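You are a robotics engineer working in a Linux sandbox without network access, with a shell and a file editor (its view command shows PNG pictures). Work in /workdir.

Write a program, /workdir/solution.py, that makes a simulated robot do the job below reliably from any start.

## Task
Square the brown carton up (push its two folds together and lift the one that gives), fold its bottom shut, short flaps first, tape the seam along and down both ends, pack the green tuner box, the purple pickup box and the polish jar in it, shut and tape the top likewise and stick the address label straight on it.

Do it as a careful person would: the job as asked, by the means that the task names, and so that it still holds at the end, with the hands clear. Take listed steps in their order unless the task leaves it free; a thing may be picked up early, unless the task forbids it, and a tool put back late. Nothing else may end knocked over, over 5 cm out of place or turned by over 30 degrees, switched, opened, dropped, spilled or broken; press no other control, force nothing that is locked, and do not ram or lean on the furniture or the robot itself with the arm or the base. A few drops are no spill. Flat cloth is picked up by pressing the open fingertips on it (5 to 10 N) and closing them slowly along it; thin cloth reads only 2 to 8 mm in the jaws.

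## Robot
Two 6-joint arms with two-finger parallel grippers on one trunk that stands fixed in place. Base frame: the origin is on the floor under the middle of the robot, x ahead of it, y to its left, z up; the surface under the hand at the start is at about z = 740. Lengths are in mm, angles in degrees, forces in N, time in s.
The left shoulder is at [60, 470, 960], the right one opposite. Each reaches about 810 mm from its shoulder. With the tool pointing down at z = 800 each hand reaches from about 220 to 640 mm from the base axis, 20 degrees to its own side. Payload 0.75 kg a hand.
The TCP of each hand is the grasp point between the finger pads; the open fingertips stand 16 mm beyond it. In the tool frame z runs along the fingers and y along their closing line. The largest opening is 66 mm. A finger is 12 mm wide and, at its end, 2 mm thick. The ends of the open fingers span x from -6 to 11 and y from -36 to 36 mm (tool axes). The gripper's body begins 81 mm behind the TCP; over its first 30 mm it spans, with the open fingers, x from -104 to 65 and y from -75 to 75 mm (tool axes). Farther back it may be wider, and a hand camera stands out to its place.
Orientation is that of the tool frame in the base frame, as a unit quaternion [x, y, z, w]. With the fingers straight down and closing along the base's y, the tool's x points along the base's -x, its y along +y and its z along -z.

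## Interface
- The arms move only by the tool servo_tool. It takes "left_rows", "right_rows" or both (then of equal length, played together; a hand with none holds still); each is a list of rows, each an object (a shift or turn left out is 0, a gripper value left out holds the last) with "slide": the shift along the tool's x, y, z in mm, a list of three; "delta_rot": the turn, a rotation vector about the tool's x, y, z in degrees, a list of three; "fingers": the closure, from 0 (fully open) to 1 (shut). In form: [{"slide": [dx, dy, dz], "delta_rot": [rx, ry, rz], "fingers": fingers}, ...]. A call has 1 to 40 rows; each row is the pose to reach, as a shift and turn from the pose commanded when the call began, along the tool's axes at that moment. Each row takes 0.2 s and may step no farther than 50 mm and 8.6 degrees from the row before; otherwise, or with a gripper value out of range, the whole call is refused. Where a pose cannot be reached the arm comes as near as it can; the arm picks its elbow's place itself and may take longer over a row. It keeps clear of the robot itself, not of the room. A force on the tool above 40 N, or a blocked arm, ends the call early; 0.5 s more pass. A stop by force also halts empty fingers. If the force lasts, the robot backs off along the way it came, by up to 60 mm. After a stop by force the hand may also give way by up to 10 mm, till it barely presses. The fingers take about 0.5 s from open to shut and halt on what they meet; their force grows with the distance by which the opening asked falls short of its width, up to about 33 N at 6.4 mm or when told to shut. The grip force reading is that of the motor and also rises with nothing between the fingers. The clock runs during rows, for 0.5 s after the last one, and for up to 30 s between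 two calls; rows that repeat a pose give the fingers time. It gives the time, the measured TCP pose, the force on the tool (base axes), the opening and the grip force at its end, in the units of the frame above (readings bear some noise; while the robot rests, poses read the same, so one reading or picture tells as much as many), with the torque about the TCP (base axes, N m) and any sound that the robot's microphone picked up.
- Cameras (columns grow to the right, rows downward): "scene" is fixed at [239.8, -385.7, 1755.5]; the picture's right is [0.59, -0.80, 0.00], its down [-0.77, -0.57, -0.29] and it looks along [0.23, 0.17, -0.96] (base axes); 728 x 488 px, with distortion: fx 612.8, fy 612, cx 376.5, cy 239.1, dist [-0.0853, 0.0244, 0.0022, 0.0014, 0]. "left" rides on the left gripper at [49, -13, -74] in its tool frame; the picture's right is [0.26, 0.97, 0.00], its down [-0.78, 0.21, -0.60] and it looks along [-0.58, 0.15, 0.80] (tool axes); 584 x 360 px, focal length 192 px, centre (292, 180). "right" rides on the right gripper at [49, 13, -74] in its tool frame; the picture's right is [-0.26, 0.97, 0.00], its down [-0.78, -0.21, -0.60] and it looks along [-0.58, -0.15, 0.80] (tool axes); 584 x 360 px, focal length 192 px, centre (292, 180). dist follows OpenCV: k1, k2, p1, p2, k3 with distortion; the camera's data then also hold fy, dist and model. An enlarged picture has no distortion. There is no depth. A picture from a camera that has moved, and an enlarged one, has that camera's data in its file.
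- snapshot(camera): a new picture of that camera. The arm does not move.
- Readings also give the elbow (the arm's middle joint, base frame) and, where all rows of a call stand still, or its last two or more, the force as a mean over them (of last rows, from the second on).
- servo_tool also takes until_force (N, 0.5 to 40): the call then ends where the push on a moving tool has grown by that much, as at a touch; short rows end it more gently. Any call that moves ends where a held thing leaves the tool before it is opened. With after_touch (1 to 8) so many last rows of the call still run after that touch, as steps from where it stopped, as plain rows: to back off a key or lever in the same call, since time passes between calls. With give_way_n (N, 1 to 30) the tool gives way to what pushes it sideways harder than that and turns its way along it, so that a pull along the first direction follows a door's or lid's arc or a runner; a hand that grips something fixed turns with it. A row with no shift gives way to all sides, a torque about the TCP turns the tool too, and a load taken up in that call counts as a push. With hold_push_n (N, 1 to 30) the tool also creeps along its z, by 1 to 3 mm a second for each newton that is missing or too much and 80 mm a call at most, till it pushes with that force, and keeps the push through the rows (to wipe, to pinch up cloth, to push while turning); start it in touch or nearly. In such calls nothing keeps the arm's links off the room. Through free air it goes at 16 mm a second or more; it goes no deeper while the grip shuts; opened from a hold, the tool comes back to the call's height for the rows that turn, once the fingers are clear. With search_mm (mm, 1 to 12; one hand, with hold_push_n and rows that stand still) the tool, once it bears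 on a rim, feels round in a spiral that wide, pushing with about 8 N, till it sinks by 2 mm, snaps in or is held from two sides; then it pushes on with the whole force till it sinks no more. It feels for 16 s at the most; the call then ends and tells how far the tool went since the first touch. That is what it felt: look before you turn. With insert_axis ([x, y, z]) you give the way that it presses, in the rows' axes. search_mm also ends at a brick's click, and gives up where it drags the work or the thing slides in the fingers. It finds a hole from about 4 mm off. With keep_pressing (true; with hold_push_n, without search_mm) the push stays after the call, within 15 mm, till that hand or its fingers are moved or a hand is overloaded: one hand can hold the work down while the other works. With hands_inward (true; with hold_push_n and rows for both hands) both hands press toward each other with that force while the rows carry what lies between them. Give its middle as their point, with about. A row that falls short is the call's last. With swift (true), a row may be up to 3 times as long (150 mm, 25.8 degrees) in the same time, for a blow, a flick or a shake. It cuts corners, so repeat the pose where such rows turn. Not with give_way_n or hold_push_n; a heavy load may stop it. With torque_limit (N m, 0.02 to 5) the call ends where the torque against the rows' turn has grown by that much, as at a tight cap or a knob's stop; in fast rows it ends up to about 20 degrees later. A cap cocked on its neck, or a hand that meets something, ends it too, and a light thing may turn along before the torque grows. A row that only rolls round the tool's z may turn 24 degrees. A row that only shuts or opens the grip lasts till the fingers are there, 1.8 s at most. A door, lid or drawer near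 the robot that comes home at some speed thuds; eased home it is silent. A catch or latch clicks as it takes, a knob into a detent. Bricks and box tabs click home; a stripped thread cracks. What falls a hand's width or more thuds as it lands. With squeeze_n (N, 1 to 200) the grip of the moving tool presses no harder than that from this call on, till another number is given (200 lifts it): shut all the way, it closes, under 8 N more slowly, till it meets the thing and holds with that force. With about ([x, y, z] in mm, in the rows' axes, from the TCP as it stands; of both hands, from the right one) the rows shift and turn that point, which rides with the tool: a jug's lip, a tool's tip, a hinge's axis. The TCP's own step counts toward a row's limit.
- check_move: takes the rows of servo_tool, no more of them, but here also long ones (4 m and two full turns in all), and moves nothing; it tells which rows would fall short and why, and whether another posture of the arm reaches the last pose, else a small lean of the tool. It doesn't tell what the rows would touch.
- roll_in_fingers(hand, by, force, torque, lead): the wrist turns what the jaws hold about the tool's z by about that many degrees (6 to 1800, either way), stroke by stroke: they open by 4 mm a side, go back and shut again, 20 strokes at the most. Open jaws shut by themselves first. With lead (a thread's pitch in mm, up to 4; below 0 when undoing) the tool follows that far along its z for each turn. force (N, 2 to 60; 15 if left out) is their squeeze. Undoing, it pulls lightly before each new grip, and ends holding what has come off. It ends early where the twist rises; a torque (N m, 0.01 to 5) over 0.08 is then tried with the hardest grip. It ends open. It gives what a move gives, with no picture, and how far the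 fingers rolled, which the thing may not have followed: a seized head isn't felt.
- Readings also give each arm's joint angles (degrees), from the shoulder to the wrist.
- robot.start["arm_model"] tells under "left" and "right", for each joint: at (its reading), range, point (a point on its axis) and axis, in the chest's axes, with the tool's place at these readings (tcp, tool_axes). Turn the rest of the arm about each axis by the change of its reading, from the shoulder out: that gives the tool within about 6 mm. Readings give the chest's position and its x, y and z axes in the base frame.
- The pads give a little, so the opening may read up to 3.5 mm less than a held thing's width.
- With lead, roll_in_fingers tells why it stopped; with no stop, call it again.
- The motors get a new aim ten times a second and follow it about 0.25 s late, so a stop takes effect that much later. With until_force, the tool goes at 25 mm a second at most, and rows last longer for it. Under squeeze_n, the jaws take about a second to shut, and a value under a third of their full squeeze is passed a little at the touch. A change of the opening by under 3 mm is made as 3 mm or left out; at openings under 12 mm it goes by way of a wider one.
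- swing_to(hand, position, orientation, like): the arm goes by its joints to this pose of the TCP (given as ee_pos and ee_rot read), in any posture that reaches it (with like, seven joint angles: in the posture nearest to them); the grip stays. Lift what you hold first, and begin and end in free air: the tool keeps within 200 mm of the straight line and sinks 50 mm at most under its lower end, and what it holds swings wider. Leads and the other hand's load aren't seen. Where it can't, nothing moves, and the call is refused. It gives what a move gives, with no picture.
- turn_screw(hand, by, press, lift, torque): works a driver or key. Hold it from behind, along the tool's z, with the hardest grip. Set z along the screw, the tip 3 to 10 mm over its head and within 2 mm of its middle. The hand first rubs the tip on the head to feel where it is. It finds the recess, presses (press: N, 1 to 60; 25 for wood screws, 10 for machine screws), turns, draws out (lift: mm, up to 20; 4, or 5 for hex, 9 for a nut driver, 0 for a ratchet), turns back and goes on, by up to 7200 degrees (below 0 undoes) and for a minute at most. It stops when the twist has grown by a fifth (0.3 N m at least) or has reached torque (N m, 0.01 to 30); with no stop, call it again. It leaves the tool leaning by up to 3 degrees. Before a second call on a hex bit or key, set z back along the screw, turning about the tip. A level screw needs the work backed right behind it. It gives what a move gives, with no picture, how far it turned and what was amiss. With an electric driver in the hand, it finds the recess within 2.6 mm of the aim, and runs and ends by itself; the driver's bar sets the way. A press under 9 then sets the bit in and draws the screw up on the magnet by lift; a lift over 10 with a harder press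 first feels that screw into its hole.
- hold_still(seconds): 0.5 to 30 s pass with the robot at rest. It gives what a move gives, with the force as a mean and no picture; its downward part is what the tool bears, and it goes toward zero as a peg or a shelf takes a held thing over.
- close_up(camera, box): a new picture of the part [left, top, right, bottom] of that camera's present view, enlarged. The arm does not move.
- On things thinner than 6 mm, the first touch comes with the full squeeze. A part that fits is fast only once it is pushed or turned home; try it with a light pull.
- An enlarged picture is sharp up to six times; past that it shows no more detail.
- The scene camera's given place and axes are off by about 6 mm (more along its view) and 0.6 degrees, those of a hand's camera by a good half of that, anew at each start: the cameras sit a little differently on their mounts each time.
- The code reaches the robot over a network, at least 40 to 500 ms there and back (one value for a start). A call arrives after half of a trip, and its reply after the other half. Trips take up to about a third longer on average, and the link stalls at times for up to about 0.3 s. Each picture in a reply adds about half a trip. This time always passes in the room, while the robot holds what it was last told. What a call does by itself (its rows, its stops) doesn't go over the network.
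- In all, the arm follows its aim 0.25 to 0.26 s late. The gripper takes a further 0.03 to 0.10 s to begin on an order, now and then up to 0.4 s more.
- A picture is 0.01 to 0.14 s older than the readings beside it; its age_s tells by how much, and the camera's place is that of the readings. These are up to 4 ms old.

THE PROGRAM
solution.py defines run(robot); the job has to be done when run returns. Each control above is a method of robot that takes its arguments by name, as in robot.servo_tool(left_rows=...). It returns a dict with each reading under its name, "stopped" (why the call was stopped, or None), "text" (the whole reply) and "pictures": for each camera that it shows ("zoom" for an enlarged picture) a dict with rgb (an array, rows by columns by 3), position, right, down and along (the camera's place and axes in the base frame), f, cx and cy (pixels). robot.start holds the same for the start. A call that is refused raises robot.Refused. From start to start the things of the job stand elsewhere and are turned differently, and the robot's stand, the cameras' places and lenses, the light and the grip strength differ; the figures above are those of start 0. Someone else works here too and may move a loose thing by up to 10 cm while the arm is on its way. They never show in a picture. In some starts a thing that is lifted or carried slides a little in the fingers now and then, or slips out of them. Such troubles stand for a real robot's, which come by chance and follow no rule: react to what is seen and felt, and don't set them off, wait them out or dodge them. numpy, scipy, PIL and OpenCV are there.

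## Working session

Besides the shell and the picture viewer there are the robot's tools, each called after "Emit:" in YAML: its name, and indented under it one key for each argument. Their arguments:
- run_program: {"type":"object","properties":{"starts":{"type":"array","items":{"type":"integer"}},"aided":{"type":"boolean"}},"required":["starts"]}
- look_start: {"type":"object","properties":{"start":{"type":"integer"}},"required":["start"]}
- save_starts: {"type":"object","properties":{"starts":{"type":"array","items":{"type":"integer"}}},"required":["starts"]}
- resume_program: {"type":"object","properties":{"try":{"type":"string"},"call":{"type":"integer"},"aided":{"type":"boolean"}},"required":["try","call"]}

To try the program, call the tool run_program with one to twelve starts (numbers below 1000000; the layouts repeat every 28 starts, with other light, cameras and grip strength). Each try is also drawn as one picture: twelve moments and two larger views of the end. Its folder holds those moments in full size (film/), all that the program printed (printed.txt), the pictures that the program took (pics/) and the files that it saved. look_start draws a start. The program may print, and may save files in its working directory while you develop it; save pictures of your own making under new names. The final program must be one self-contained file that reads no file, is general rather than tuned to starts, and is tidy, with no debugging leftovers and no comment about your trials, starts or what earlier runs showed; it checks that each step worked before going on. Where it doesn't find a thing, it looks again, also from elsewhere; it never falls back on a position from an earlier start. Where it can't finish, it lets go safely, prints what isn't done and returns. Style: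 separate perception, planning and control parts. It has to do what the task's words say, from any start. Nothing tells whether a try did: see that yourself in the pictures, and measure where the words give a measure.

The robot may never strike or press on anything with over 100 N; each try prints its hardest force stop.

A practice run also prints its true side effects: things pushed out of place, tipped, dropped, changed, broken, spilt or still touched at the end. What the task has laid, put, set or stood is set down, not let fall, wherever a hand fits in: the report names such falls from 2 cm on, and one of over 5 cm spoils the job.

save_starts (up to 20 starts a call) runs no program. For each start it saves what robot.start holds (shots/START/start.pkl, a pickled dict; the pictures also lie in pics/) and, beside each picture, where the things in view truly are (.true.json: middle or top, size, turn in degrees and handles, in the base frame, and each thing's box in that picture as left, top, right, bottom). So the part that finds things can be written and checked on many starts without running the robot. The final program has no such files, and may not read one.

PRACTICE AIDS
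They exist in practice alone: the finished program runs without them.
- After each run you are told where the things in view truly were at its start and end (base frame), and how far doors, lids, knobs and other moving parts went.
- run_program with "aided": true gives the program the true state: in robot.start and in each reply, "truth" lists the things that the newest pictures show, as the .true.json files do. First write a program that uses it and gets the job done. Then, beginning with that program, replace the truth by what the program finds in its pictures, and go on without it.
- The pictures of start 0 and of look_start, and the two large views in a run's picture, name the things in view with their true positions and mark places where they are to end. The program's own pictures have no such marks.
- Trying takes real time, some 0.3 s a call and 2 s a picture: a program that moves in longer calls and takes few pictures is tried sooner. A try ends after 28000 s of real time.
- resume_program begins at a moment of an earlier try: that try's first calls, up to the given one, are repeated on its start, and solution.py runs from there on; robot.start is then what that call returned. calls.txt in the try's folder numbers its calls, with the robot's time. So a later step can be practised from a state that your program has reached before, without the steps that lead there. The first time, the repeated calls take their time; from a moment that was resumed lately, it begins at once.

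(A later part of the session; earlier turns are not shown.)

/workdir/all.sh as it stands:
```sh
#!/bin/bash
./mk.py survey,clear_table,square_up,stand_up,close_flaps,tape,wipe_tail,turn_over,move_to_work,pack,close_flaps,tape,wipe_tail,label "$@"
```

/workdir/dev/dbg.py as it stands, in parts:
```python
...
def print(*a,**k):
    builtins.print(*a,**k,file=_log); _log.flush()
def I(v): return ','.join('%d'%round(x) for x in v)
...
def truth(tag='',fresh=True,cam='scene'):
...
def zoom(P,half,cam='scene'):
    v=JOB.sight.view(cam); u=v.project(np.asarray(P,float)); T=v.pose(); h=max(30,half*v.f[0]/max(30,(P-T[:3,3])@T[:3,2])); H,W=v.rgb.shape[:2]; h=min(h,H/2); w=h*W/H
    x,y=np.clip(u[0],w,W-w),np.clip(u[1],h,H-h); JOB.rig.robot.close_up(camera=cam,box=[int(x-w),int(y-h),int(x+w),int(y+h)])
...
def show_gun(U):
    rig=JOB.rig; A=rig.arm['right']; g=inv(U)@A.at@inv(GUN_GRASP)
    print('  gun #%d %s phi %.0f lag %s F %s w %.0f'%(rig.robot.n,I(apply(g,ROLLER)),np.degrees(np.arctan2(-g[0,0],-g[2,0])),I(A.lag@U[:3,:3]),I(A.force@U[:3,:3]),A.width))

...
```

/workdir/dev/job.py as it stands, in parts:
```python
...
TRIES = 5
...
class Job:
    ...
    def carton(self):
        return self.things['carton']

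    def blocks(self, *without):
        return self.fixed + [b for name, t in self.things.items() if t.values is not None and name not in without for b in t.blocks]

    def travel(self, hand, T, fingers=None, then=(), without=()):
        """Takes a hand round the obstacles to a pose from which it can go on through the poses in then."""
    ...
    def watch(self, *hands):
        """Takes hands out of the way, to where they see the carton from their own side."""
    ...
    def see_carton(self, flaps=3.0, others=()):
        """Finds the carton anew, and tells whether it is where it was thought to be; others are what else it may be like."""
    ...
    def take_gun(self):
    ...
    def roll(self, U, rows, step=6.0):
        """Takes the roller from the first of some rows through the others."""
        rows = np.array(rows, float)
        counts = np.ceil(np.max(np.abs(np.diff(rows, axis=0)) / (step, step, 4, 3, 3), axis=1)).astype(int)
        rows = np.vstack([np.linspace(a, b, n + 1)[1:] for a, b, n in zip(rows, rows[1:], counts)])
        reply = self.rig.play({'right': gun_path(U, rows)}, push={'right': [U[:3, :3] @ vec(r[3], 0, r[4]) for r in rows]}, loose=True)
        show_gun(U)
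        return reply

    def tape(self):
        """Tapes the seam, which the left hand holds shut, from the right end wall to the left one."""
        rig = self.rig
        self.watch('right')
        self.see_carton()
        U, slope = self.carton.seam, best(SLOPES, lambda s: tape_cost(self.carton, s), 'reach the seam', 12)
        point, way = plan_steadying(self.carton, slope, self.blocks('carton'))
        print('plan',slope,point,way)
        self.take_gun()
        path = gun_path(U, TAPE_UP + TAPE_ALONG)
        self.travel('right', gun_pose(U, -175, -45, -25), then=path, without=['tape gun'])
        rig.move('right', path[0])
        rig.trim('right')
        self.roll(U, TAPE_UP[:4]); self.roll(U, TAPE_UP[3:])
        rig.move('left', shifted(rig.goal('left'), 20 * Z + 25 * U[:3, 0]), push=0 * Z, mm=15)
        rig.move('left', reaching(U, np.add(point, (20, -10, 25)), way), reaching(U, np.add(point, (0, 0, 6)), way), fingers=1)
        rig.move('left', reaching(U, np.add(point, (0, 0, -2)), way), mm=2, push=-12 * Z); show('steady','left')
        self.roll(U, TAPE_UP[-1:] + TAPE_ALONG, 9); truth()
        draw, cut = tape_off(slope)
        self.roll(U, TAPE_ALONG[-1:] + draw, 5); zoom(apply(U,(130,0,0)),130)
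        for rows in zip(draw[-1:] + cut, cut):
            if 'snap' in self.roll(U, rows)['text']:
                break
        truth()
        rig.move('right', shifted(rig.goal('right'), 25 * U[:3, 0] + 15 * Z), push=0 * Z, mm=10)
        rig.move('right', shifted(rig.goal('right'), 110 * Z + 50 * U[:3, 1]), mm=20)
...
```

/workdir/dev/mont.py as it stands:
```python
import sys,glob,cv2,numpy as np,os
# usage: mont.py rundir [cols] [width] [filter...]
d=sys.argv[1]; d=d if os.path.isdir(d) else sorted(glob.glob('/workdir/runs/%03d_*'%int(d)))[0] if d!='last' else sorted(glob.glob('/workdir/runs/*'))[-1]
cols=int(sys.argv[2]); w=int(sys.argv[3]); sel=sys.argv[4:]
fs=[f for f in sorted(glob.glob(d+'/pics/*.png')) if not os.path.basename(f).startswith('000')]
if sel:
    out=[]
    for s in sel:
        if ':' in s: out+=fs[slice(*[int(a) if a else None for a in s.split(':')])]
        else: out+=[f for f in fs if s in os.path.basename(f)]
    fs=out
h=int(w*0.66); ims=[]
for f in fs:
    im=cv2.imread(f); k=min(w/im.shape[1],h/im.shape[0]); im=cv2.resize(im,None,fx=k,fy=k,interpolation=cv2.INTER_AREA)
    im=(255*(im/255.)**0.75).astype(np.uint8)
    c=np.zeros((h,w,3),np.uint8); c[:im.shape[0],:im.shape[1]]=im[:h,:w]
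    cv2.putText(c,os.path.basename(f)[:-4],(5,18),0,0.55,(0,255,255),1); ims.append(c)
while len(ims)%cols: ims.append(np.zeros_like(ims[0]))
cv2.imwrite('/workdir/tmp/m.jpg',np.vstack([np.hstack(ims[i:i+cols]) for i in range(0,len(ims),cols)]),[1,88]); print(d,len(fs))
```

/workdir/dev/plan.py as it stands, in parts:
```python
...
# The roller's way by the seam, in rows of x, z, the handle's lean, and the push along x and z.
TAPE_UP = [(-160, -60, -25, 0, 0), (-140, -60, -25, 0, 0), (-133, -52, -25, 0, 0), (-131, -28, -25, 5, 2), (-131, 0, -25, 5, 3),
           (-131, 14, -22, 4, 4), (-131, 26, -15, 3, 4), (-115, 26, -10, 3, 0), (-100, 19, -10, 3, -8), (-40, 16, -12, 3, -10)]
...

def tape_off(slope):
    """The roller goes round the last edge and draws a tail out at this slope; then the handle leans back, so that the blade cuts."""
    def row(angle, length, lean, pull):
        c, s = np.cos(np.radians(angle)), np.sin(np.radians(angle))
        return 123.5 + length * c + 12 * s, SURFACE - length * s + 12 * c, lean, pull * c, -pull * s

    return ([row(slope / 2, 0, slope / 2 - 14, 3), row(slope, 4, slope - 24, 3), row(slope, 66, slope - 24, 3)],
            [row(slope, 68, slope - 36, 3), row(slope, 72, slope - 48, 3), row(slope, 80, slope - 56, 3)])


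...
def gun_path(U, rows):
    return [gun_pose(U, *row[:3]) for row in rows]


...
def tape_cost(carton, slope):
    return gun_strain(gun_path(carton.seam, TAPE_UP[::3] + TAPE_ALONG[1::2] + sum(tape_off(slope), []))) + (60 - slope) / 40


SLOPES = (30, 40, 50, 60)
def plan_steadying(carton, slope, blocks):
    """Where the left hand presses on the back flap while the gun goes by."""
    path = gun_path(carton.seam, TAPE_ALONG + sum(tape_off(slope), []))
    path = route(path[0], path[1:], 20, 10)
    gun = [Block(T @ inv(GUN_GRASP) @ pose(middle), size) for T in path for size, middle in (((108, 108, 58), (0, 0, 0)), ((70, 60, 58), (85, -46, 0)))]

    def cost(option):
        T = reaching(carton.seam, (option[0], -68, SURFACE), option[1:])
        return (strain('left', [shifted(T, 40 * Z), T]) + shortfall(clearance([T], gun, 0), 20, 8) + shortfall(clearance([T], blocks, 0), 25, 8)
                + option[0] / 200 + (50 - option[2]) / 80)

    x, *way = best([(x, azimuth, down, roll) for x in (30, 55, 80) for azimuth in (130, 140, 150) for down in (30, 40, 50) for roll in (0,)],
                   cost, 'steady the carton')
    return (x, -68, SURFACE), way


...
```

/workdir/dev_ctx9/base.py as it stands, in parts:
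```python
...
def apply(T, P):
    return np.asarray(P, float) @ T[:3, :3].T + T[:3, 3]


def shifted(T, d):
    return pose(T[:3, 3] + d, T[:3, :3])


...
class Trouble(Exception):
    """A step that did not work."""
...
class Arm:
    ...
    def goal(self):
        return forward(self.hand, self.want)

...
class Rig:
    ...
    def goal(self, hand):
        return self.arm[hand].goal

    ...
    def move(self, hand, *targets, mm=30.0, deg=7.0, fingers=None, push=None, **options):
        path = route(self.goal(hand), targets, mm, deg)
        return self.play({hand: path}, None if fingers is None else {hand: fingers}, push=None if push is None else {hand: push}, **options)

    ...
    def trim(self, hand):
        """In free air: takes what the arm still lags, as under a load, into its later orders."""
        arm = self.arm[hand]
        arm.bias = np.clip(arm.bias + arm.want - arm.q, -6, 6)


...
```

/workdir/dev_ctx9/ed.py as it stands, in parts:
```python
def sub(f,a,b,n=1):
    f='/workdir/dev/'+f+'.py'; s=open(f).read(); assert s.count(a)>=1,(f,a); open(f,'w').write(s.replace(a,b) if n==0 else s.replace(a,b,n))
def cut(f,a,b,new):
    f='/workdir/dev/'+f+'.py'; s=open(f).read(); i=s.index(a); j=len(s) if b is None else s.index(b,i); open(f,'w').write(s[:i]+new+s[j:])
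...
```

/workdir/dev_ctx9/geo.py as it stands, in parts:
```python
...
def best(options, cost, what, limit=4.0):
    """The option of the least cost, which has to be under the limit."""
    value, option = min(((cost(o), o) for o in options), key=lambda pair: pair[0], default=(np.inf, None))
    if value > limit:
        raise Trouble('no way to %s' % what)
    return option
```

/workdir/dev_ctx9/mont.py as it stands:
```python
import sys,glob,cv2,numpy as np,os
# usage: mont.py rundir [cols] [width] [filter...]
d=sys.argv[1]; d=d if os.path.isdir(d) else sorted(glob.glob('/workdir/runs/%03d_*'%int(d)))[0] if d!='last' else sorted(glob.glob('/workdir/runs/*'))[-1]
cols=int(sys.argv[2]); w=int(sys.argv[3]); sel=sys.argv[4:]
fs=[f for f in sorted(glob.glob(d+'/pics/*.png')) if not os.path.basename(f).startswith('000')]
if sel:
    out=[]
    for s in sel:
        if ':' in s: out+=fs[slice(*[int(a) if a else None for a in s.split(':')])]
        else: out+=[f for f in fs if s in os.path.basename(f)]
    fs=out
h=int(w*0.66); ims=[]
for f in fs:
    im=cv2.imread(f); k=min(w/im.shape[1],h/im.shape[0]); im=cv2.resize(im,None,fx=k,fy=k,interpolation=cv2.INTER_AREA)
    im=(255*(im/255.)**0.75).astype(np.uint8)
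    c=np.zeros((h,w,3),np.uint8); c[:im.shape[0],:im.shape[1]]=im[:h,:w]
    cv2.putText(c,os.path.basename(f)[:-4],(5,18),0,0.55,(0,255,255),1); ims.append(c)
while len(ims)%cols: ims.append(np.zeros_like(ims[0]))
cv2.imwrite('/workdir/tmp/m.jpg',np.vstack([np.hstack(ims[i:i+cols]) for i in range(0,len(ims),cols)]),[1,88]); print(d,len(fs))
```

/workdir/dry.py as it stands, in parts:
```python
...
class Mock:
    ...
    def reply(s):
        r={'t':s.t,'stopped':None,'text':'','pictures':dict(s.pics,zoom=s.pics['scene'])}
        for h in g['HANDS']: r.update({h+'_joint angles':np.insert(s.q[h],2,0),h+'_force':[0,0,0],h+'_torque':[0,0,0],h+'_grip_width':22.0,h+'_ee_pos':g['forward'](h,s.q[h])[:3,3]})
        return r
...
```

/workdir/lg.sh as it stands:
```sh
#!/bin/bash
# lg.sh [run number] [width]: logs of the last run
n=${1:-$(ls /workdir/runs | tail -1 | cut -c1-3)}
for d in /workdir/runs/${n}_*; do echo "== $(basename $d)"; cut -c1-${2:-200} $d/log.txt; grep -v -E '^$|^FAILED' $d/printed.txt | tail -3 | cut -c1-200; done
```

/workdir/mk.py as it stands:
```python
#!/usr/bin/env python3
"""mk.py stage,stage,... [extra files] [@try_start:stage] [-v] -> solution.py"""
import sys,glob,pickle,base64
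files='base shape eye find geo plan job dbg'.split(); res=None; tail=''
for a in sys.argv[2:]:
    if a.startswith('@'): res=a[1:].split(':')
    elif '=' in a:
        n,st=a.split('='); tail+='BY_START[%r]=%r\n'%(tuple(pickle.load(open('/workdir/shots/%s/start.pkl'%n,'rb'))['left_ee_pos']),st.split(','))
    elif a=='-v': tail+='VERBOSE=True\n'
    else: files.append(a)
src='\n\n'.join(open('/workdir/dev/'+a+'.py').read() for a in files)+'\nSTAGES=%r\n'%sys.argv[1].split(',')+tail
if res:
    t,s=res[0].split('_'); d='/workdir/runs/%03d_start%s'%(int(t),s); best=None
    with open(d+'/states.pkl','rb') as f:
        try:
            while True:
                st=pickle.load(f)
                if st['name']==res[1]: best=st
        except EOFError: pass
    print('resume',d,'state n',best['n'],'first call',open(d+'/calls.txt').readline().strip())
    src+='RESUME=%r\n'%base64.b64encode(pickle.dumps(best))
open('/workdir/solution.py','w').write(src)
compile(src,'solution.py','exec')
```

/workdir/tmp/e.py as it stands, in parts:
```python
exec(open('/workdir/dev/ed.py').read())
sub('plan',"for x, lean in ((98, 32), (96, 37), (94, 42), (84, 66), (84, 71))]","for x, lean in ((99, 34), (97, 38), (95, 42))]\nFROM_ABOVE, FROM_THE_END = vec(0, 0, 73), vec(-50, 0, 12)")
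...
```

View /workdir/tmp/m.jpg

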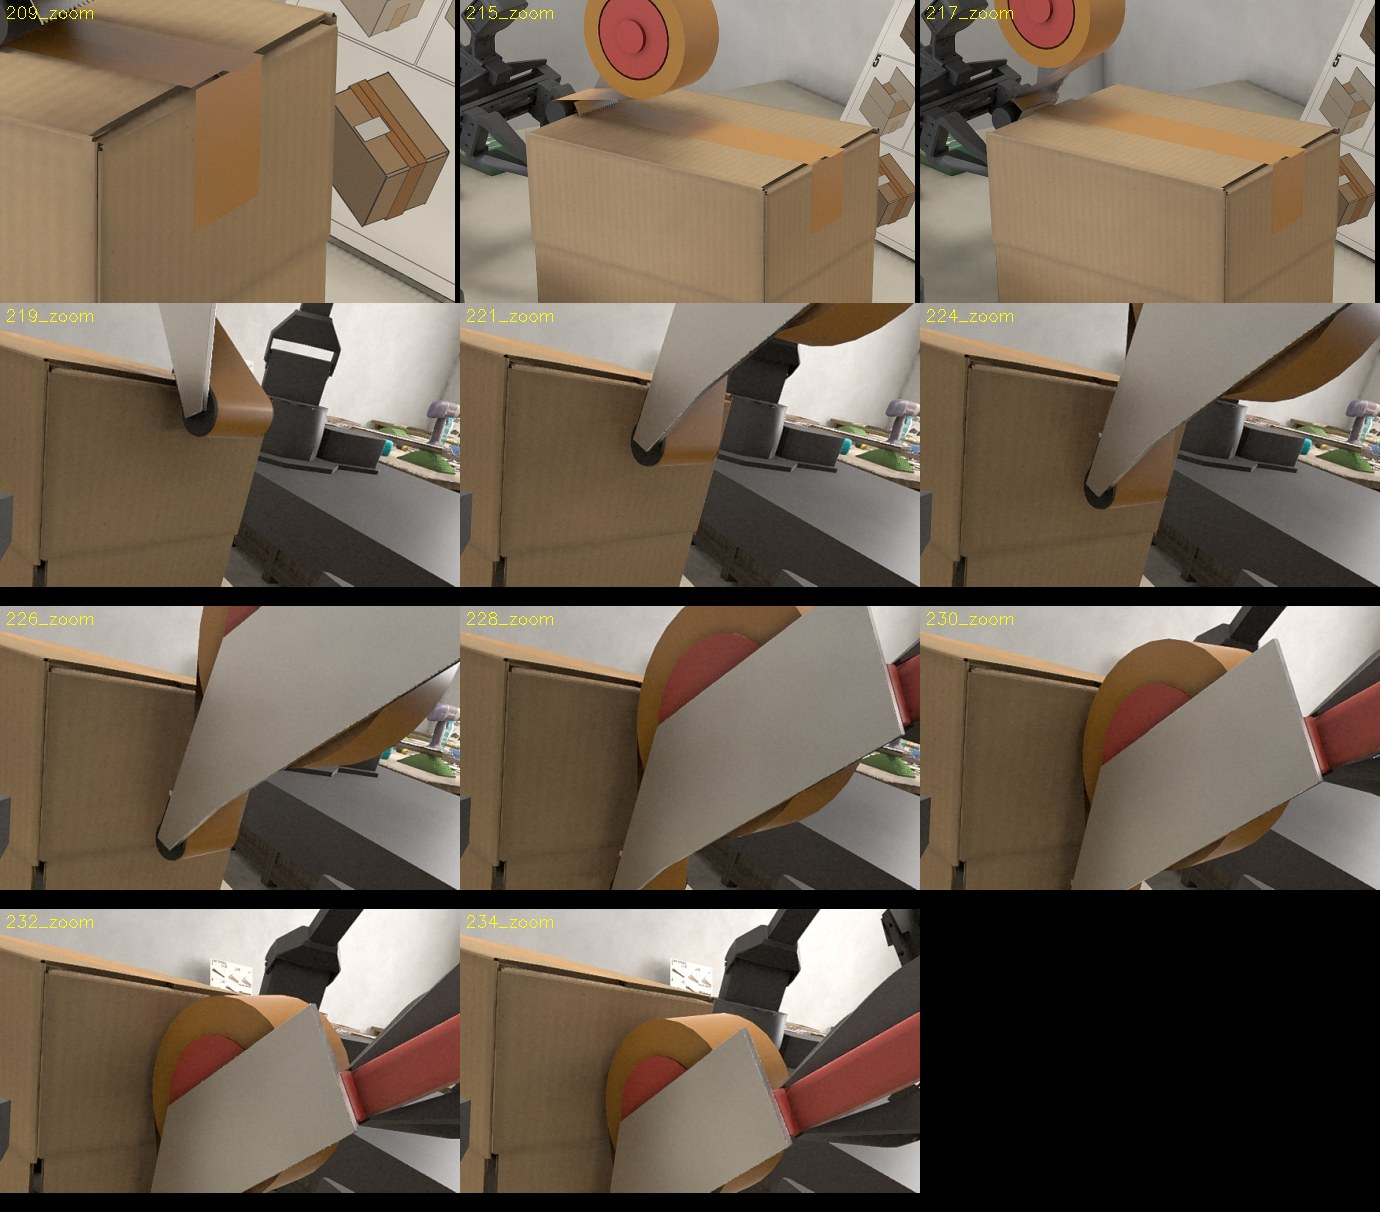

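```bash
cd /workdir; grep -h -E "gun|rip|snap" runs/047_*/log.txt | cut -c1-110 | head -24; echo; grep -h -E "gun|rip|snap" runs/048_*/log.txt | cut -c1-110 | head -12; cat dev/t9.py; cat dev/geo.py | sed -n 1,45p
```

```text
[pressed] t=254 roller -127,2,-32 phi -26 lag -3,-1,5 F -6,-1,-14 w 22  heard: rip
     ~ C 356,-200,876 y-67.0 t90; gun 532,-387,993 y113.0 t90; wall 88; Blrfb 89,89,90,89
[up] t=256 roller -126,2,-16 phi -26 lag -3,0,4 F -5,-1,-14 w 22  heard: rip
     ~ C 356,-200,876 y-67.0 t90; gun 533,-387,1008 y113.0 t90; wall 88; Blrfb 89,89,90,89
[up] t=258 roller -125,1,-3 phi -26 lag -4,1,5 F -5,-1,-13 w 22  heard: rip
     ~ C 356,-200,876 y-67.0 t90; gun 534,-385,1021 y112.0 t91; wall 88; Blrfb 89,89,90,89
     ~ C 356,-200,876 y-67.0 t90; gun 531,-378,1045 y112.0 t90; wall 88; Blrfb 89,89,90,89
     ~ C 356,-200,876 y-67.0 t90; gun 524,-362,1068 y111.0 t90; wall 88; Blrfb 89,89,90,89
[over] t=263 roller -84,6,20 phi -13 lag -5,-3,5 F -5,-10,9 w 22  heard: rip
     ~ C 356,-200,876 y-67.0 t90; gun 503,-325,1065 y112.0 t90; wall 88; Blrfb 89,89,90,90
[top] t=266 roller -28,8,18 phi -15 lag -3,-5,4 F -5,-10,11 w 22  heard: rip, rip
     ~ C 356,-200,876 y-67.0 t90; gun 480,-276,1061 y113.0 t90; wall 88; Blrfb 89,89,90,90
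[top] t=275 roller 121,10,14 phi -15 lag -1,-4,9 F -6,6,3 w 22  heard: rip, rip, rip
     ~ C 353,-192,882 y-67.0 t90; gun 420,-138,1056 y116.0 t88; wall 88; Blrfb 90,90,90,90

[top] t=275 roller 116,13,3 phi -13 lag -2,-4,18 F -4,5,-2 w 22  heard: rip, rip, rip, snap
     ~ C 361,-213,876 y-67.0 t90; gun 420,-140,1047 y119.0 t88; wall 88; Blrfb 90,90,90,90
     ~ C 362,-214,876 y-67.0 t90; gun 391,-76,1064 y-82.0 t88; wall 88; Blrfb 90,90,90,90
     ~ C 362,-214,876 y-67.0 t90; gun 391,-75,1065 y-80.0 t89; wall 88; Blrfb 90,90,90,90
     ~ C 362,-214,876 y-67.0 t90; gun 349,35,1026 y-68.0 t88; wall 88; Blrfb 90,90,90,90
     ~ C 362,-214,876 y-67.0 t90; gun 349,35,1002 y-68.0 t88; wall 88; Blrfb 90,90,90,90
     ~ C 362,-214,876 y-67.0 t90; gun 349,34,974 y-68.0 t88; wall 88; Blrfb 90,90,90,90
     ~ C 362,-214,876 y-67.0 t90; gun 350,26,938 y-70.0 t86; wall 88; Blrfb 90,90,90,90
     ~ C 362,-214,876 y-67.0 t90; gun 353,19,918 y-71.0 t86; wall 88; Blrfb 90,90,90,90
     ~ C 366,-224,876 y-66.0 t90; gun 353,8,896 y-73.0 t84; wall 88; Blrfb 90,90,90,90
     ~ C 368,-231,876 y-65.0 t90; gun 355,-1,886 y-76.0 t82; wall 88; Blrfb 90,90,90,90
import os,sys; os.chdir('/workdir/tmp')
exec(open('/workdir/solution.py').read())
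from builtins import print
np.set_printoptions(precision=0,suppress=True)
LAY=pickle.load(open('layouts.pkl','rb'))
def blocks_of(L):
    T=things_of_the_job(); out=[]
    for k in ('tape gun','label feeder','leaflet'): T[k].values=np.array(LAY[L][k],float); out+=T[k].blocks
    return out
def tr(f,*a):
    try: return f(*a)
    except Trouble as e: return 'NO '+str(e)
exec(sys.argv[1])
def clearance(path, blocks, opening=66.0):
    points = hand_points(opening)
    points = np.vstack([apply(T, points) for T in path])
    return min([999.0] + [float(b.distance(points).min()) for b in blocks])


def ease(hand, path, flip=0):
    """How far, in degrees, an arm stays from its limits, its own body and a straight wrist along a path; below 0: out of reach."""
    first = postures(hand, path[0])
    qs = follow(hand, path, first[flip]) if first else None
    if qs is None or min(margin(q) for q in qs) < 0.5:
        return -99.0
    points = np.vstack([apply(T, hand_points()) for T in path])
    own = np.hypot(points[:, 0] - 60, points[:, 1] - 470 * SIDE[hand]).min() - 95
    step = np.abs(np.diff(qs, axis=0)).max() if len(qs) > 1 else 0
    return min(min(margin(q) for q in qs), (qs[:, 2].min() - 18), 160 - qs[:, 2].max(), np.abs(qs[:, 4]).min() - 4,
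               PLATFORM.distance(points).min() - 8, own, 60 - step)


def carton_block(U, height=89.0):
    """The standing carton, from the frame on its upper hinges, with the flaps that high over them."""
    tall = U[2, 3] + height - TABLE
    return Block(U @ pose((0, 0, height - tall / 2)), (250, 180, tall))


def way_round(hand, qa, qb, blocks, room=25.0, held=None):
    """Joint angles that take an arm from qa to qb clear of the obstacles."""
    points = hand_points() if held is None else np.vstack([hand_points(), held])
    blocks = blocks + [TOP, PLATFORM, POST, column(hand)]

    def free(q):
        _, fore, _, tool = links(hand, q)
        P = np.vstack([apply(tool, points), apply(fore, FOREARM)])
        return np.array([b.distance(P).min() for b in blocks]), tool[:3, 3]

    (ca, pa), (cb, pb) = free(qa), free(qb)

    def steps(a, b):
        n = int(np.ceil(np.max(np.abs(b - a) / (3, 3, 4, 6, 6, 6)))) + 1
        return np.linspace(a, b, n + 1)[1:]

    def passable(a, b):
        qs = steps(a, b)
        for q in qs[np.argsort(np.arange(len(qs)) % 4, kind='stable')]:
            c, p = free(q)
```

```bash
cd /workdir; sed -n 135,283p dev/plan.py
```

```text
    grasps = [(side, offset, slope, 0) for side in (1, -1) for offset in (-20, 15, 50) for slope in (5, 12, 20, 28)]
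    return best([(spot, grasp) for spot in room for grasp in grasps], cost, 'stand the carton up', 8)


def fingertip_pose(P, R, toward):
    """The tool pose that has at P that edge of the fingertips which meets first when they move in a direction."""
    return pose(np.asarray(P, float) - R @ vec(5 + 6 * np.clip(4 * R[:, 0] @ toward, -1, 1), 0, 16), R)


def reaching(U, point, way, toward=-Z):
    """A hand with its fingertips at a point of the frame U; way gives the fingers' azimuth, their slope and their roll."""
    return U @ fingertip_pose(point, level(*way), toward)


def on_flap(H, angle, height, along=0.0):
    """A point on the outside of a flap that is folded in by this angle."""
    return apply(H @ pose(R=rot(X, -angle)), (along, -CARD / 2, height))


def flap_pose(H, grasp, angle, turn, opening=CARD, height=62.0):
    """A hand astride a flap, the outer fingertip on it; grasp gives the place along the hinge, the lean along it and the roll."""
    along, lean, roll = grasp
    turned = H[:3, :3] @ rot(X, -turn)
    return fingertip_pose(on_flap(H, angle, height, along) + opening / 2 * turned[:, 1],
                          turned @ rot(Y, lean) @ aim(-Z, Y) @ rz(roll), -turned[:, 2])


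def fold_stages(pinched, end):
    """Rows of flap angle, hand's turn, opening and height that go on from a pinch: the jaws open, and one finger pushes."""
    first = [(pinched + 2, pinched, 0, 62), (pinched + 4, pinched - 2, 15, 61), (pinched + 6, pinched - 5, 25, 60)]
    return first + [(a, np.interp(a, (pinched + 9, 88), (pinched - 9, 0)), np.interp(a - pinched, (9, 22), (35, 56)), 58)
                    for a in np.linspace(pinched + 9, end, 10)]


def flap_block(carton, side, angle=0.0, depth=80.0):
    """A long flap, with the room on its outer side to this depth."""
    return Block(carton.hinge(side) @ pose(R=rot(X, -angle)) @ pose((0, (CARD - depth) / 2, FLAP / 2)), (LENGTH - 3, depth, FLAP))


def short_fold_cost(carton, side, grasp, blocks):
    H = carton.hinge(side)
    path = [flap_pose(H, grasp, 0, 0, height=107)] + [flap_pose(H, grasp, a, a) for a in (0, 16, 32, 48)]
    path += [flap_pose(H, grasp, *row) for row in fold_stages(48, SHORT_FOLD)[3::2]]
    return (strain('right', path) + shortfall(clearance(path[3:], [flap_block(carton, s) for s in ('front', 'back')], 56), 10, 3)
            + shortfall(clearance(path, blocks, 30), 30, 10) + abs(grasp[1]) / 60)


SHORT_FOLD = 104.0
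SHORT_GRASPS = [(along, lean, roll) for along in (-20, -10, 0, 10, 20) for lean in (-15, 0, 15) for roll in (0, 180)]
BACK_GRASPS = [(90, lean, 180) for lean in (42, 45, 48)]
HOLDS = [(-x, -lean, 0, 0) for x, lean in ((99, 34), (97, 38), (95, 42))]
FROM_ABOVE, FROM_THE_END = vec(0, 0, 73), vec(-50, 0, 12)
LEVERED, PINCH_FOLD = 24.0, 55.0

# From a pinch to pressing a long flap flat, in rows of the flap's angle, the hand's turn and the opening.
FLATTENING = [(56, 56, CARD), (61, 60, CARD), (62, 56, 8), (63, 49, 13), (64, 42, 18), (66, 34, 24), (68, 26, 30), (71, 18, 37),
              (75, 10, 43), (79, 3, 46)]
TILTING = [(83, -3, 48), (87, -9, 48), (91, -14, 48)]
SHUTTING = [(91, -14, 39), (91, -14, 30), (91, -13, 21), (91, -9, 12), (91, -4, 5), (91, 0, 0)]
STRADDLING = [(83, 0, 48), (87, 0, 48), (91, 0, 48)]
SURFACE = 5.75


def body_block(carton):
    return Block(carton.seam @ pose((0, 0, SURFACE - 54)), (247, 177, 108))


def crease_torque(angle, length):
    """About what it takes, in N mm, to hold a flap of this length at an angle."""
    return (0.44 * np.maximum(angle, 0) + 5.6 * np.clip(angle / 10, 0, 1)) * length / 20


def lever_pose(H, grasp, turn, opening=22.0):
    """A hand astride the foot of the back flap, its inner fingertip on the left short flap."""
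    return flap_pose(H @ pose((0, 20, -9)), grasp, 0, turn, -opening, 0)


def left_push(H, grasp, angle, radius=39.0, opening=40.0):
    """The inner fingertip on the outside of the left short flap, while the outer one passes outside the back flap."""
    return shifted(lever_pose(H, grasp, 0, opening), H[:3, :3] @ (ry(-angle) @ vec(6, opening - 34.25, radius) - ry(-100) @ vec(6, 0, 39)))


def low_pinch(H, grasp, angle, opening=CARD, back=0.0):
    """The left hand on the foot of the back flap; or with its outer finger lifted off that, and drawn back."""
    T = flap_pose(H, grasp, angle, angle, height=4) @ pose((0, 0, -back))
    return shifted(T, ((CARD - opening) / 3 + min(back / 3, 8)) * H[:3, :3] @ rot(X, -angle) @ Y)


def back_flap_path(carton, grasp):
    """The outline of the left hand's way as it folds the left flap and the back flap."""
    H = carton.hinge('back')
    return ([flap_pose(H, grasp, 0, 0)] + [left_push(H, grasp, a, 62, 66) for a in (-20, 65)] + [left_push(H, grasp, a) for a in (15, 100)]
            + [low_pinch(H, grasp, *row) for row in ((LEVERED,), (PINCH_FOLD,), (PINCH_FOLD, 26, 60))])


def back_flap_cost(carton, grasp, blocks):
    path = back_flap_path(carton, grasp)
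    body = np.vstack([apply(T, BODY) for T in path])
    return (strain('left', path) + shortfall(clearance(path, blocks + [TOP], 30), 25, 6) + (grasp[1] - 42) / 10
            + shortfall(min(b.distance(body).min() for b in (body_block(carton), flap_block(carton, 'front'))), 6, 0))


def high_pinch(H, grasp, angle, turn, opening=CARD):
    """A hand astride a long flap; the last of the grasp's values tells how far it swivels as it turns back."""
    P = pose(on_flap(H, angle, 60, grasp[0]))
    return P @ pose(R=rz(grasp[3] * np.clip(1 - turn / 50, 0, 1))) @ inv(P) @ flap_pose(H, grasp[:3], angle, turn, opening, 60)


def front_flap_path(carton, grasp):
    """The outline of the left hand's way as it folds the front flap; it ends with a fingertip on either side of the seam."""
    return [high_pinch(carton.hinge('front'), grasp, *row) for row in [(a, a) for a in range(0, 60, 12)] + FLATTENING[1::2] + STRADDLING[-1:]]


def front_flap_cost(carton, grasp, blocks):
    path = front_flap_path(carton, grasp)
    return (strain('left', [shifted(path[0], carton.hinge('front')[:3, :3] @ FROM_THE_END)] + path)
            + shortfall(clearance(path, blocks + [TOP], 48), 25, 6) - grasp[1] / 100)


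def pin_path(carton, pin):
    """The right hand's shut fingers push the right short flap down."""
    return [reaching(carton.seam, (*pin[:2], z), pin[2:]) for z in (110, 40, -5)]


def plan_pin(carton, blocks):
    flaps = [flap_block(carton, 'front')] + [flap_block(carton, 'back', a) for a in (0, 45, 90)]

    def cost(pin):
        path = pin_path(carton, pin)
        return (strain('right', path) + shortfall(clearance(line(path[0], path[2], 25), flaps, 0), 16, 3)
                + shortfall(clearance(path, blocks + [TOP], 0), 30, 10) + (-83 - pin[0]) / 40 + abs(pin[3] - 45) / 50)

    return best([(x, y, azimuth, down, roll) for x in (-83, -90) for y in (30, 40) for azimuth in (-20, -10, 0, 10)
                 for down in (30, 36, 42) for roll in (0, 180)], cost, 'hold the short flap down', 8)


def plan_high_pinch(carton, pin, blocks):
    H, front = carton.hinge('back'), [flap_block(carton, 'front', a, CARD) for a in (0, 30, 60, 80)]

    def cost(grasp):
        path = [high_pinch(H, grasp, 50, 50) @ pose((0, 0, -55))] + [high_pinch(H, grasp, *row) for row in FLATTENING[1::3] + TILTING[::2] + SHUTTING[2::3]]
        return (strain('right', line(pin_path(carton, pin)[0], path[0], 80, 20) + path) + shortfall(clearance(path, blocks + [TOP], 48), 30, 10)
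                + shortfall(min(b.distance(apply(T, BODY)).min() for T in path for b in (body_block(carton), front[0])), 16, 4)
                + shortfall(clearance(path[-1:], front, 0), 14, 4) - grasp[0] / 100)

    return best([(x, lean, pin[-1], swivel) for x in (-88, -97) for lean in (-45, -52, -60, -68) for swivel in (-25, -18, -10)],
                cost, 'press the back flap down', 8)
```

```bash
cd /workdir; ./all.sh; python3 dev/t9.py "
for z,spot in ((Carton.BOTTOM_UP,(420,-160,37)),(Carton.BOTTOM_UP,(440,-160,44)),(Carton.TOP_UP,(420,-200,37))):
  c=standing(spot,z); U=c.seam
  for hold in HOLDS[::2]:
    L=front_flap_path(c,hold)[-1]; q=posture('left',L); B=arm_blocks('left',q); P=apply(L,hand_points(48))
    o=[]
    for x in (-40,0,20,40,60,70):
        T=gun_pose(U,x,16,-12); G=T@inv(GUN_GRASP)
        gun=[Block(G@pose(m),s) for s,m in (((108,108,58),(0,0,0)),((70,60,58),(85,-46,0)))]+arm_blocks('right',posture('right',T))
        o.append('%d:%d'%(x,min(b.distance(P).min() for b in gun)))
    print(spot,hold,o)
  for lean in (-25,-32,-40):
    print('  lean',lean,[ (round(ease('right',[gun_pose(U,x,zz,lean)])), round(posture('right',gun_pose(U,x,zz,lean))[2])) for x,zz in ((-160,-60),(-135,-50),(-135,0))], round(clearance([gun_pose(U,-160,-60,lean)],[TOP],22)))
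"
```

```text
(420, -160, 37) (-99, -34, 0, 0) ['-40:111', '0:71', '20:51', '40:31', '60:12', '70:2']
(420, -160, 37) (-95, -42, 0, 0) ['-40:108', '0:68', '20:49', '40:29', '60:9', '70:0']
  lean -25 [(47, 98), (45, 101), (47, 96)] 243
  lean -32 [(48, 95), (50, 98), (52, 93)] 227
  lean -40 [(42, 90), (46, 95), (50, 91)] 202
(440, -160, 44) (-99, -34, 0, 0) ['-40:111', '0:71', '20:51', '40:31', '60:12', '70:2']
(440, -160, 44) (-95, -42, 0, 0) ['-40:108', '0:68', '20:49', '40:29', '60:9', '70:0']
  lean -25 [(42, 80), (46, 85), (49, 79)] 243
  lean -32 [(37, 75), (41, 81), (44, 75)] 227
  lean -40 [(30, 69), (35, 76), (38, 71)] 202
(420, -200, 37) (-99, -34, 0, 0) ['-40:111', '0:71', '20:51', '40:31', '60:12', '70:2']
(420, -200, 37) (-95, -42, 0, 0) ['-40:108', '0:68', '20:49', '40:29', '60:9', '70:0']
  lean -25 [(44, 102), (47, 106), (48, 103)] 160
  lean -32 [(39, 97), (43, 102), (48, 99)] 144
  lean -40 [(32, 91), (36, 96), (42, 95)] 119
```

```bash
cd /workdir; cat dev/ed.py; python3 - <<'E'
exec(open('/workdir/dev/ed.py').read())
cut('plan','TAPE_UP = ','def tape_off',"""TAPE_START = [(-165, -52, -34, 0, 0), (-150, -52, -34, 0, 0)]
TAPE_UP = [(-135.5, -52, -34, 6, 0), (-135.5, -28, -30, 6, 2), (-135.5, -4, -26, 5, 3)]
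TAPE_OVER = [(-134, 12, -22, 4, 4), (-130, 24, -15, 3, 4), (-115, 25, -10, 3, 0), (-100, 18, -10, 3, -8), (-40, 17, -12, 3, -10), (20, 17, -12, 3, -10)]
TAPE_ALONG = [(60, 17, -12, 3, -10), (108, 17, -10, 3, -10), (122, 17, -4, 3, -8)]


""")
sub('plan',"TAPE_UP[::3] + TAPE_ALONG[1::2] + sum","TAPE_START[:1] + TAPE_OVER[1::2] + TAPE_ALONG[1:] + sum")
sub('plan',"gun_path(carton.seam, TAPE_ALONG + sum(tape_off","gun_path(carton.seam, TAPE_OVER[-1:] + TAPE_ALONG + sum(tape_off")
cut('job','    def tape(self):',"        rig.move('left', shifted(rig.goal('left'), 20 * Z + 25",'''    def start_tape(self, U):
        """Presses the tape's end on the right end wall and rolls up that wall; gives the seam's frame as the touch has set it right."""
        rig = self.rig
        for _ in range(TRIES):
            rig.move('right', *gun_path(U, TAPE_START), mm=15, push=0 * Z)
            rig.trim('right')
            self.roll(U, TAPE_START[-1:] + [(*TAPE_UP[0][:3], 0, 0), TAPE_UP[0]], 4); zoom(apply(U,(-130,0,-30)),80)
            for _ in range(TRIES):
                beyond = -rig.arm['right'].lag @ U[:3, 0]
                if abs(beyond) < 2.5:
                    break
                U = shifted(U, beyond * U[:3, 0])
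                self.roll(U, TAPE_UP[:1] * 2)
            if 'rip' in self.roll(U, TAPE_UP, 4)['text']:
                zoom(apply(U,(-130,0,-30)),80)
                return U
            rig.move('right', shifted(rig.goal('right'), -25 * U[:3, 0]), mm=10, push=0 * Z)
        raise Trouble('the tape would not catch')

    def tape(self):
        """Tapes the seam, which the left hand holds shut, from the right end wall to the left one."""
        rig = self.rig
        self.watch('right')
        self.see_carton()
        U, slope = self.carton.seam, best(SLOPES, lambda s: tape_cost(self.carton, s), 'reach the seam', 12)
        point, way = plan_steadying(self.carton, slope, self.blocks('carton'))
        print('plan',slope,point,way)
        self.take_gun()
        path = gun_path(U, TAPE_START + TAPE_OVER + TAPE_ALONG)
        self.travel('right', shifted(path[0], 15 * Z - 10 * U[:3, 0]), then=path, without=['tape gun'])
        U = self.start_tape(U); print('   felt',I((U-self.carton.seam)[:3,3]@U[:3,:3]))
        self.roll(U, TAPE_UP[-1:] + TAPE_OVER); truth()
''')
sub('job',"self.roll(U, TAPE_UP[-1:] + TAPE_ALONG, 9)","self.roll(U, TAPE_OVER[-1:] + TAPE_ALONG, 9)")
sub('job',"counts = np.ceil(np.max(np.abs(np.diff(rows, axis=0)) / (step, step, 4, 3, 3), axis=1)).astype(int)","counts = np.ceil(np.max(np.abs(np.diff(rows, axis=0)) / (step, step, 4, 3, 3), axis=1)).astype(int).clip(1)")
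sub('dbg',"I(A.force@U[:3,:3]),A.width))","I(A.force@U[:3,:3]),A.width),'rip'*('rip' in rig.reply['text']))")
E
./mk.py tape,wipe_tail,turn_over,move_to_work,pack @65_32:close_flaps
```

```text
def sub(f,a,b,n=1):
    f='/workdir/dev/'+f+'.py'; s=open(f).read(); assert s.count(a)>=1,(f,a); open(f,'w').write(s.replace(a,b) if n==0 else s.replace(a,b,n))
def cut(f,a,b,new):
    f='/workdir/dev/'+f+'.py'; s=open(f).read(); i=s.index(a); j=len(s) if b is None else s.index(b,i); open(f,'w').write(s[:i]+new+s[j:])
def add(f,new):
    open('/workdir/dev/'+f+'.py','a').write(new)
resume /workdir/runs/065_start32 state n 218 first call 1 2.2 s servo_tool
```

Emit:
resume_program:
  try: "065_start32"
  call: 218
  aided: true

```text
start 32: the program ran to its end; ended at 559 s after 101 calls; force stops 0; side effects: pc pickup is still touched; pc tuners is still touched; pc polish is still touched; picture: runs/066_start32/film.png
truly, at the start (base frame, mm): brown carton middle [445.0, -115.0, 742.0], turned -90.0 degrees; green tuner box middle [444.0, 108.0, 757.0], turned 102.0 degrees; brown carton inside top [400.0, -115.0, 828.0], turned -90.0 degrees; purple pickup box middle [332.0, 126.0, 759.0], turned 155.0 degrees; polish jar middle [353.0, 249.0, 761.0], turned -56.0 degrees; address label middle [516.0, 125.0, 815.0], turned -90.0 degrees; brown carton front bottom flap middle [351.0, -115.0, 742.0], turned to 0.0 degrees (shut 90.0, open 0.0); brown carton left bottom flap middle [355.0, -80.0, 749.0], turned to 0.0 degrees (shut 90.0, open 0.0); brown carton left wall middle [445.0, -80.0, 749.0], turned to 2.0 degrees (shut 90.0, open 0.0); brown carton back bottom flap middle [351.0, -285.0, 752.0], turned to 0.0 degrees (shut 90.0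, open 0.0); brown carton back wall middle [445.0, -285.0, 752.0], turned to 178.0 degrees (shut 90.0, open 0.0); brown carton front top flap middle [539.0, -115.0, 742.0], turned to 0.0 degrees (shut 90.0, open 0.0); brown carton left top flap middle [535.0, -80.0, 749.0], turned to 0.0 degrees (shut 90.0, open 0.0); brown carton back top flap middle [539.0, -285.0, 752.0], turned to 0.0 degrees (shut 90.0, open 0.0); label feeder middle [576.0, 125.0, 777.0], turned -90.0 degrees; leaflet middle [784.0, -200.0, 873.0], turned -90.0 degrees
truly, at the end (base frame, mm): brown carton middle [493.0, -89.0, 844.0], turned -69.0 degrees; green tuner box middle [-4.0, 83.0, 850.0], turned -1.0 degrees; brown carton inside top [412.0, -119.0, 799.0], turned -69.0 degrees; purple pickup box middle [4.0, -83.0, 852.0], turned -179.0 degrees; polish jar middle [3.0, 1.0, 854.0], turned -56.0 degrees; address label middle [516.0, 125.0, 815.0], turned -90.0 degrees; brown carton left top flap middle [369.0, -6.0, 934.0], turned to -1.1 degrees (shut 90.0, open 0.0); brown carton back top flap middle [331.0, -153.0, 938.0], turned to -0.9 degrees (shut 90.0, open 0.0); brown carton right top flap middle [455.0, -235.0, 934.0], turned to 0.3 degrees (shut 90.0, open 0.0); brown carton left wall middle [370.0, -7.0, 844.0], turned to 89.1 degrees (shut 90.0, open 0.0); brown carton front top flap middle [490.0, -90.0, 938.0], turned to 5.0 degrees (shut 90.0, open 0.0); brown carton back wall middle [332.0, -152.0, 844.0], turned to 90.9 degrees (shut 90.0, open 0.0); brown carton right wall middle [455.0, -235.0, 844.0], turned to 89.1 degrees (shut 90.0, open 0.0); brown carton left bottom flap middle [385.0, -47.0, 796.0], turned to 88.1 degrees (shut 90.0, open 0.0); brown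 carton right bottom flap middle [440.0, -195.0, 796.0], turned to 88.1 degrees (shut 90.0, open 0.0); brown carton back bottom flap middle [364.0, -140.0, 767.0], turned to 52.7 degrees (shut 90.0, open 0.0)
truly, parts that move: brown carton front bottom flap turns from 90 (shut) to 0 (open) degrees: 0 at the start, 0 to 90.3 on the way, 52.7 at the end; brown carton left bottom flap turns from 90 (shut) to 0 (open) degrees: 0 at the start, 0 to 127.1 on the way, 88.1 at the end; brown carton left wall turns from 90 (shut) to 0 (open) degrees: 2 at the start, 2 to 89.7 on the way, 89.1 at the end; brown carton back bottom flap turns from 90 (shut) to 0 (open) degrees: 0 at the start, -1.9 to 90.3 on the way, 52.7 at the end; brown carton back wall turns from 90 (shut) to 0 (open) degrees: 178 at the start, 90.4 to 178 on the way, 90.9 at the end; brown carton front top flap turns from 90 (shut) to 0 (open) degrees: 0 at the start, 0 to 8.9 on the way, 5 at the end; brown carton left top flap turns from 90 (shut) to 0 (open) degrees: 0 at the start, -1.4 to 0 on the way, -1.1 at the end; brown carton back top flap turns from 90 (shut) to 0 (open) degrees: 0 at the start, -2.2 to 3.7 on the way, -0.9 at the end
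FAILED turn_over Trouble('the carton is not to be seen')
```

```bash
cd /workdir; ./lg.sh 066 150 | head -40; python3 dev/mont.py runs/066_start32 3 460 zoom
```

```text
== 066_start32
   see #222 0.92 425,-154,44,88,90,89,90,89 err 3,-9,-1,1
plan 60 (30, -68, 5.75) [130, 40, 0]
[gun] #228 t=385 | R 426,-567,856 lag 2,-2,6 F 0,1,-14 w 22
   gun err 0,-14,-1
  gun #231 -131,0,-50 phi -34 lag -4,1,-1 F -19,-12,-5 w 22 rip
  gun #234 -134,1,-50 phi -34 lag -1,0,-1 F -18,-11,-5 w 22 rip
  gun #235 -129,-1,2 phi -27 lag -4,1,-4 F -5,0,-11 w 22 rip
   felt 4,0,0
  gun #238 26,4,15 phi -13 lag -4,-2,3 F -7,-11,5 w 22 rip
     ~  C 358,-206,876 y-45.0 t90; wall 88; Blrfb 90,90,90,90; Tlrfb -1,-,3,-
[steady] #242 t=411 | L 445,-90,939 lag 4,0,-4 F -8,7,14 w 0
  gun #243 61,-1,19 phi 2 lag 40,-4,-7 F -25,9,-4 w 27 rip
     ~  C 339,-202,876 y-50.0 t90; wall 88; Blrfb 90,90,53,90; Tlrfb -1,-,7,-
  gun #245 177,2,-46 phi 33 lag -3,-3,-2 F -1,-1,0 w 22 rip
  gun #248 177,1,-51 phi 22 lag -4,-1,3 F 11,-13,-4 w 22 rip
  gun #249 188,-2,-43 phi 9 lag -9,-1,-7 F 11,-10,2 w 22 rip
  gun #250 198,-5,-36 phi 1 lag -14,-2,-19 F 12,-9,7 w 22 rip
     ~  C 342,-203,876 y-50.0 t90; wall 89; Blrfb 89,89,53,90; Tlrfb -1,0,7,-
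     ~ tape done #263 t=444 cpu 2: C 341,-204,876 y-50.0 t90; wall 89; Blrfb 87,87,42,52; Tlrfb -1,0,5,-
   see #269 0.67 0.66 411,-154,38,89,90,89,90,89 err 3,-9,-1,0
[wiped] #275 t=474 | L 337,-56,861 lag -2,-2,-4 F -2,1,4 w 20 | R 440,-187,936 lag -4,6,-7 F 6,-1,23 w 66
     ~  C 308,-215,876 y-56.0 t90; wall 89; Blrfb 89,89,80,72; Tlrfb -1,-,-,-
     ~ wipe_tail done #280 t=478 cpu 1: C 299,-213,876 y-57.0 t90; wall 89; Blrfb 87,87,53,52; Tlrfb -1,-,5,-1
plan (420, -130, 20) {'left': (20, 35, 180), 'right': (32, 20, 0)}
   see #285 0.74 376,-175,33,88,90,89,90,89 err 3,-10,0,-1
plan (420, -130, 20) {'left': (20, 35, 180), 'right': (20, 20, 0)}
   see #290 0.58 0.58 376,-175,32,88,90,89,90,89 err 3,-10,-1,-2
[held] #293 t=514 | L 311,-71,867 lag -1,0,0 F -13,21,4 w 66 | R 443,-283,859 lag 1,0,-1 F 24,-11,-6 w 66
     ~  C 301,-215,876 y-56.0 t90; wall 89; Blrfb 87,87,52,52; Tlrfb -1,0,-,-1
[turning] #295 t=520 | L 418,-7,955 lag 2,0,-2 F -9,14,3 w 66 | R 418,-252,942 lag 2,-1,1 F 11,-11,-10 w 66
     ~  C 326,-123,921 y-88.0 t90; wall 89; Blrfb 87,87,52,51; Tlrfb -1,0,5,-
[turning] #297 t=527 | L 417,-7,946 lag 3,1,-3 F -6,15,3 w 66 | R 421,-253,952 lag -1,0,1 F 9,-12,-9 w 66
     ~  C 500,-121,975 y-90.0 t90; wall 89; Blrfb 87,87,50,50; Tlrfb -1,0,5,-
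[turning] #299 t=532 | L 375,-11,809 lag 0,2,-3 F -10,20,4 w 66 | R 462,-247,816 lag 1,1,-2 F -8,-14,5 w 66
     ~  C 494,-91,844 y-70.0 t90; wall 89; Blrfb 88,88,52,52; Tlrfb -1,0,5,-
   see #318 0.36 0.36 0.37 0.37 0.46 0.46 420,-130,20,90,0,0,0,0 err 10,-11,-1,1
FAILED turn_over #318 Trouble('the carton is not to be seen') see_carton:1722 < see:2323 < turn_over:2131 < run:2293
     ~ end C 493,-89,844 y-69.0 t90; wall 89; Blrfb 88,88,-,52; Tlrfb -1,0,5,0
[end] #319 t=558 | L 328,48,1085 lag 0,1,1 F -4,7,-4 w 66 | R 331,-233,1117 lag -1,1,4 F 1,0,-6 w 66
runs/066_start32 4
```

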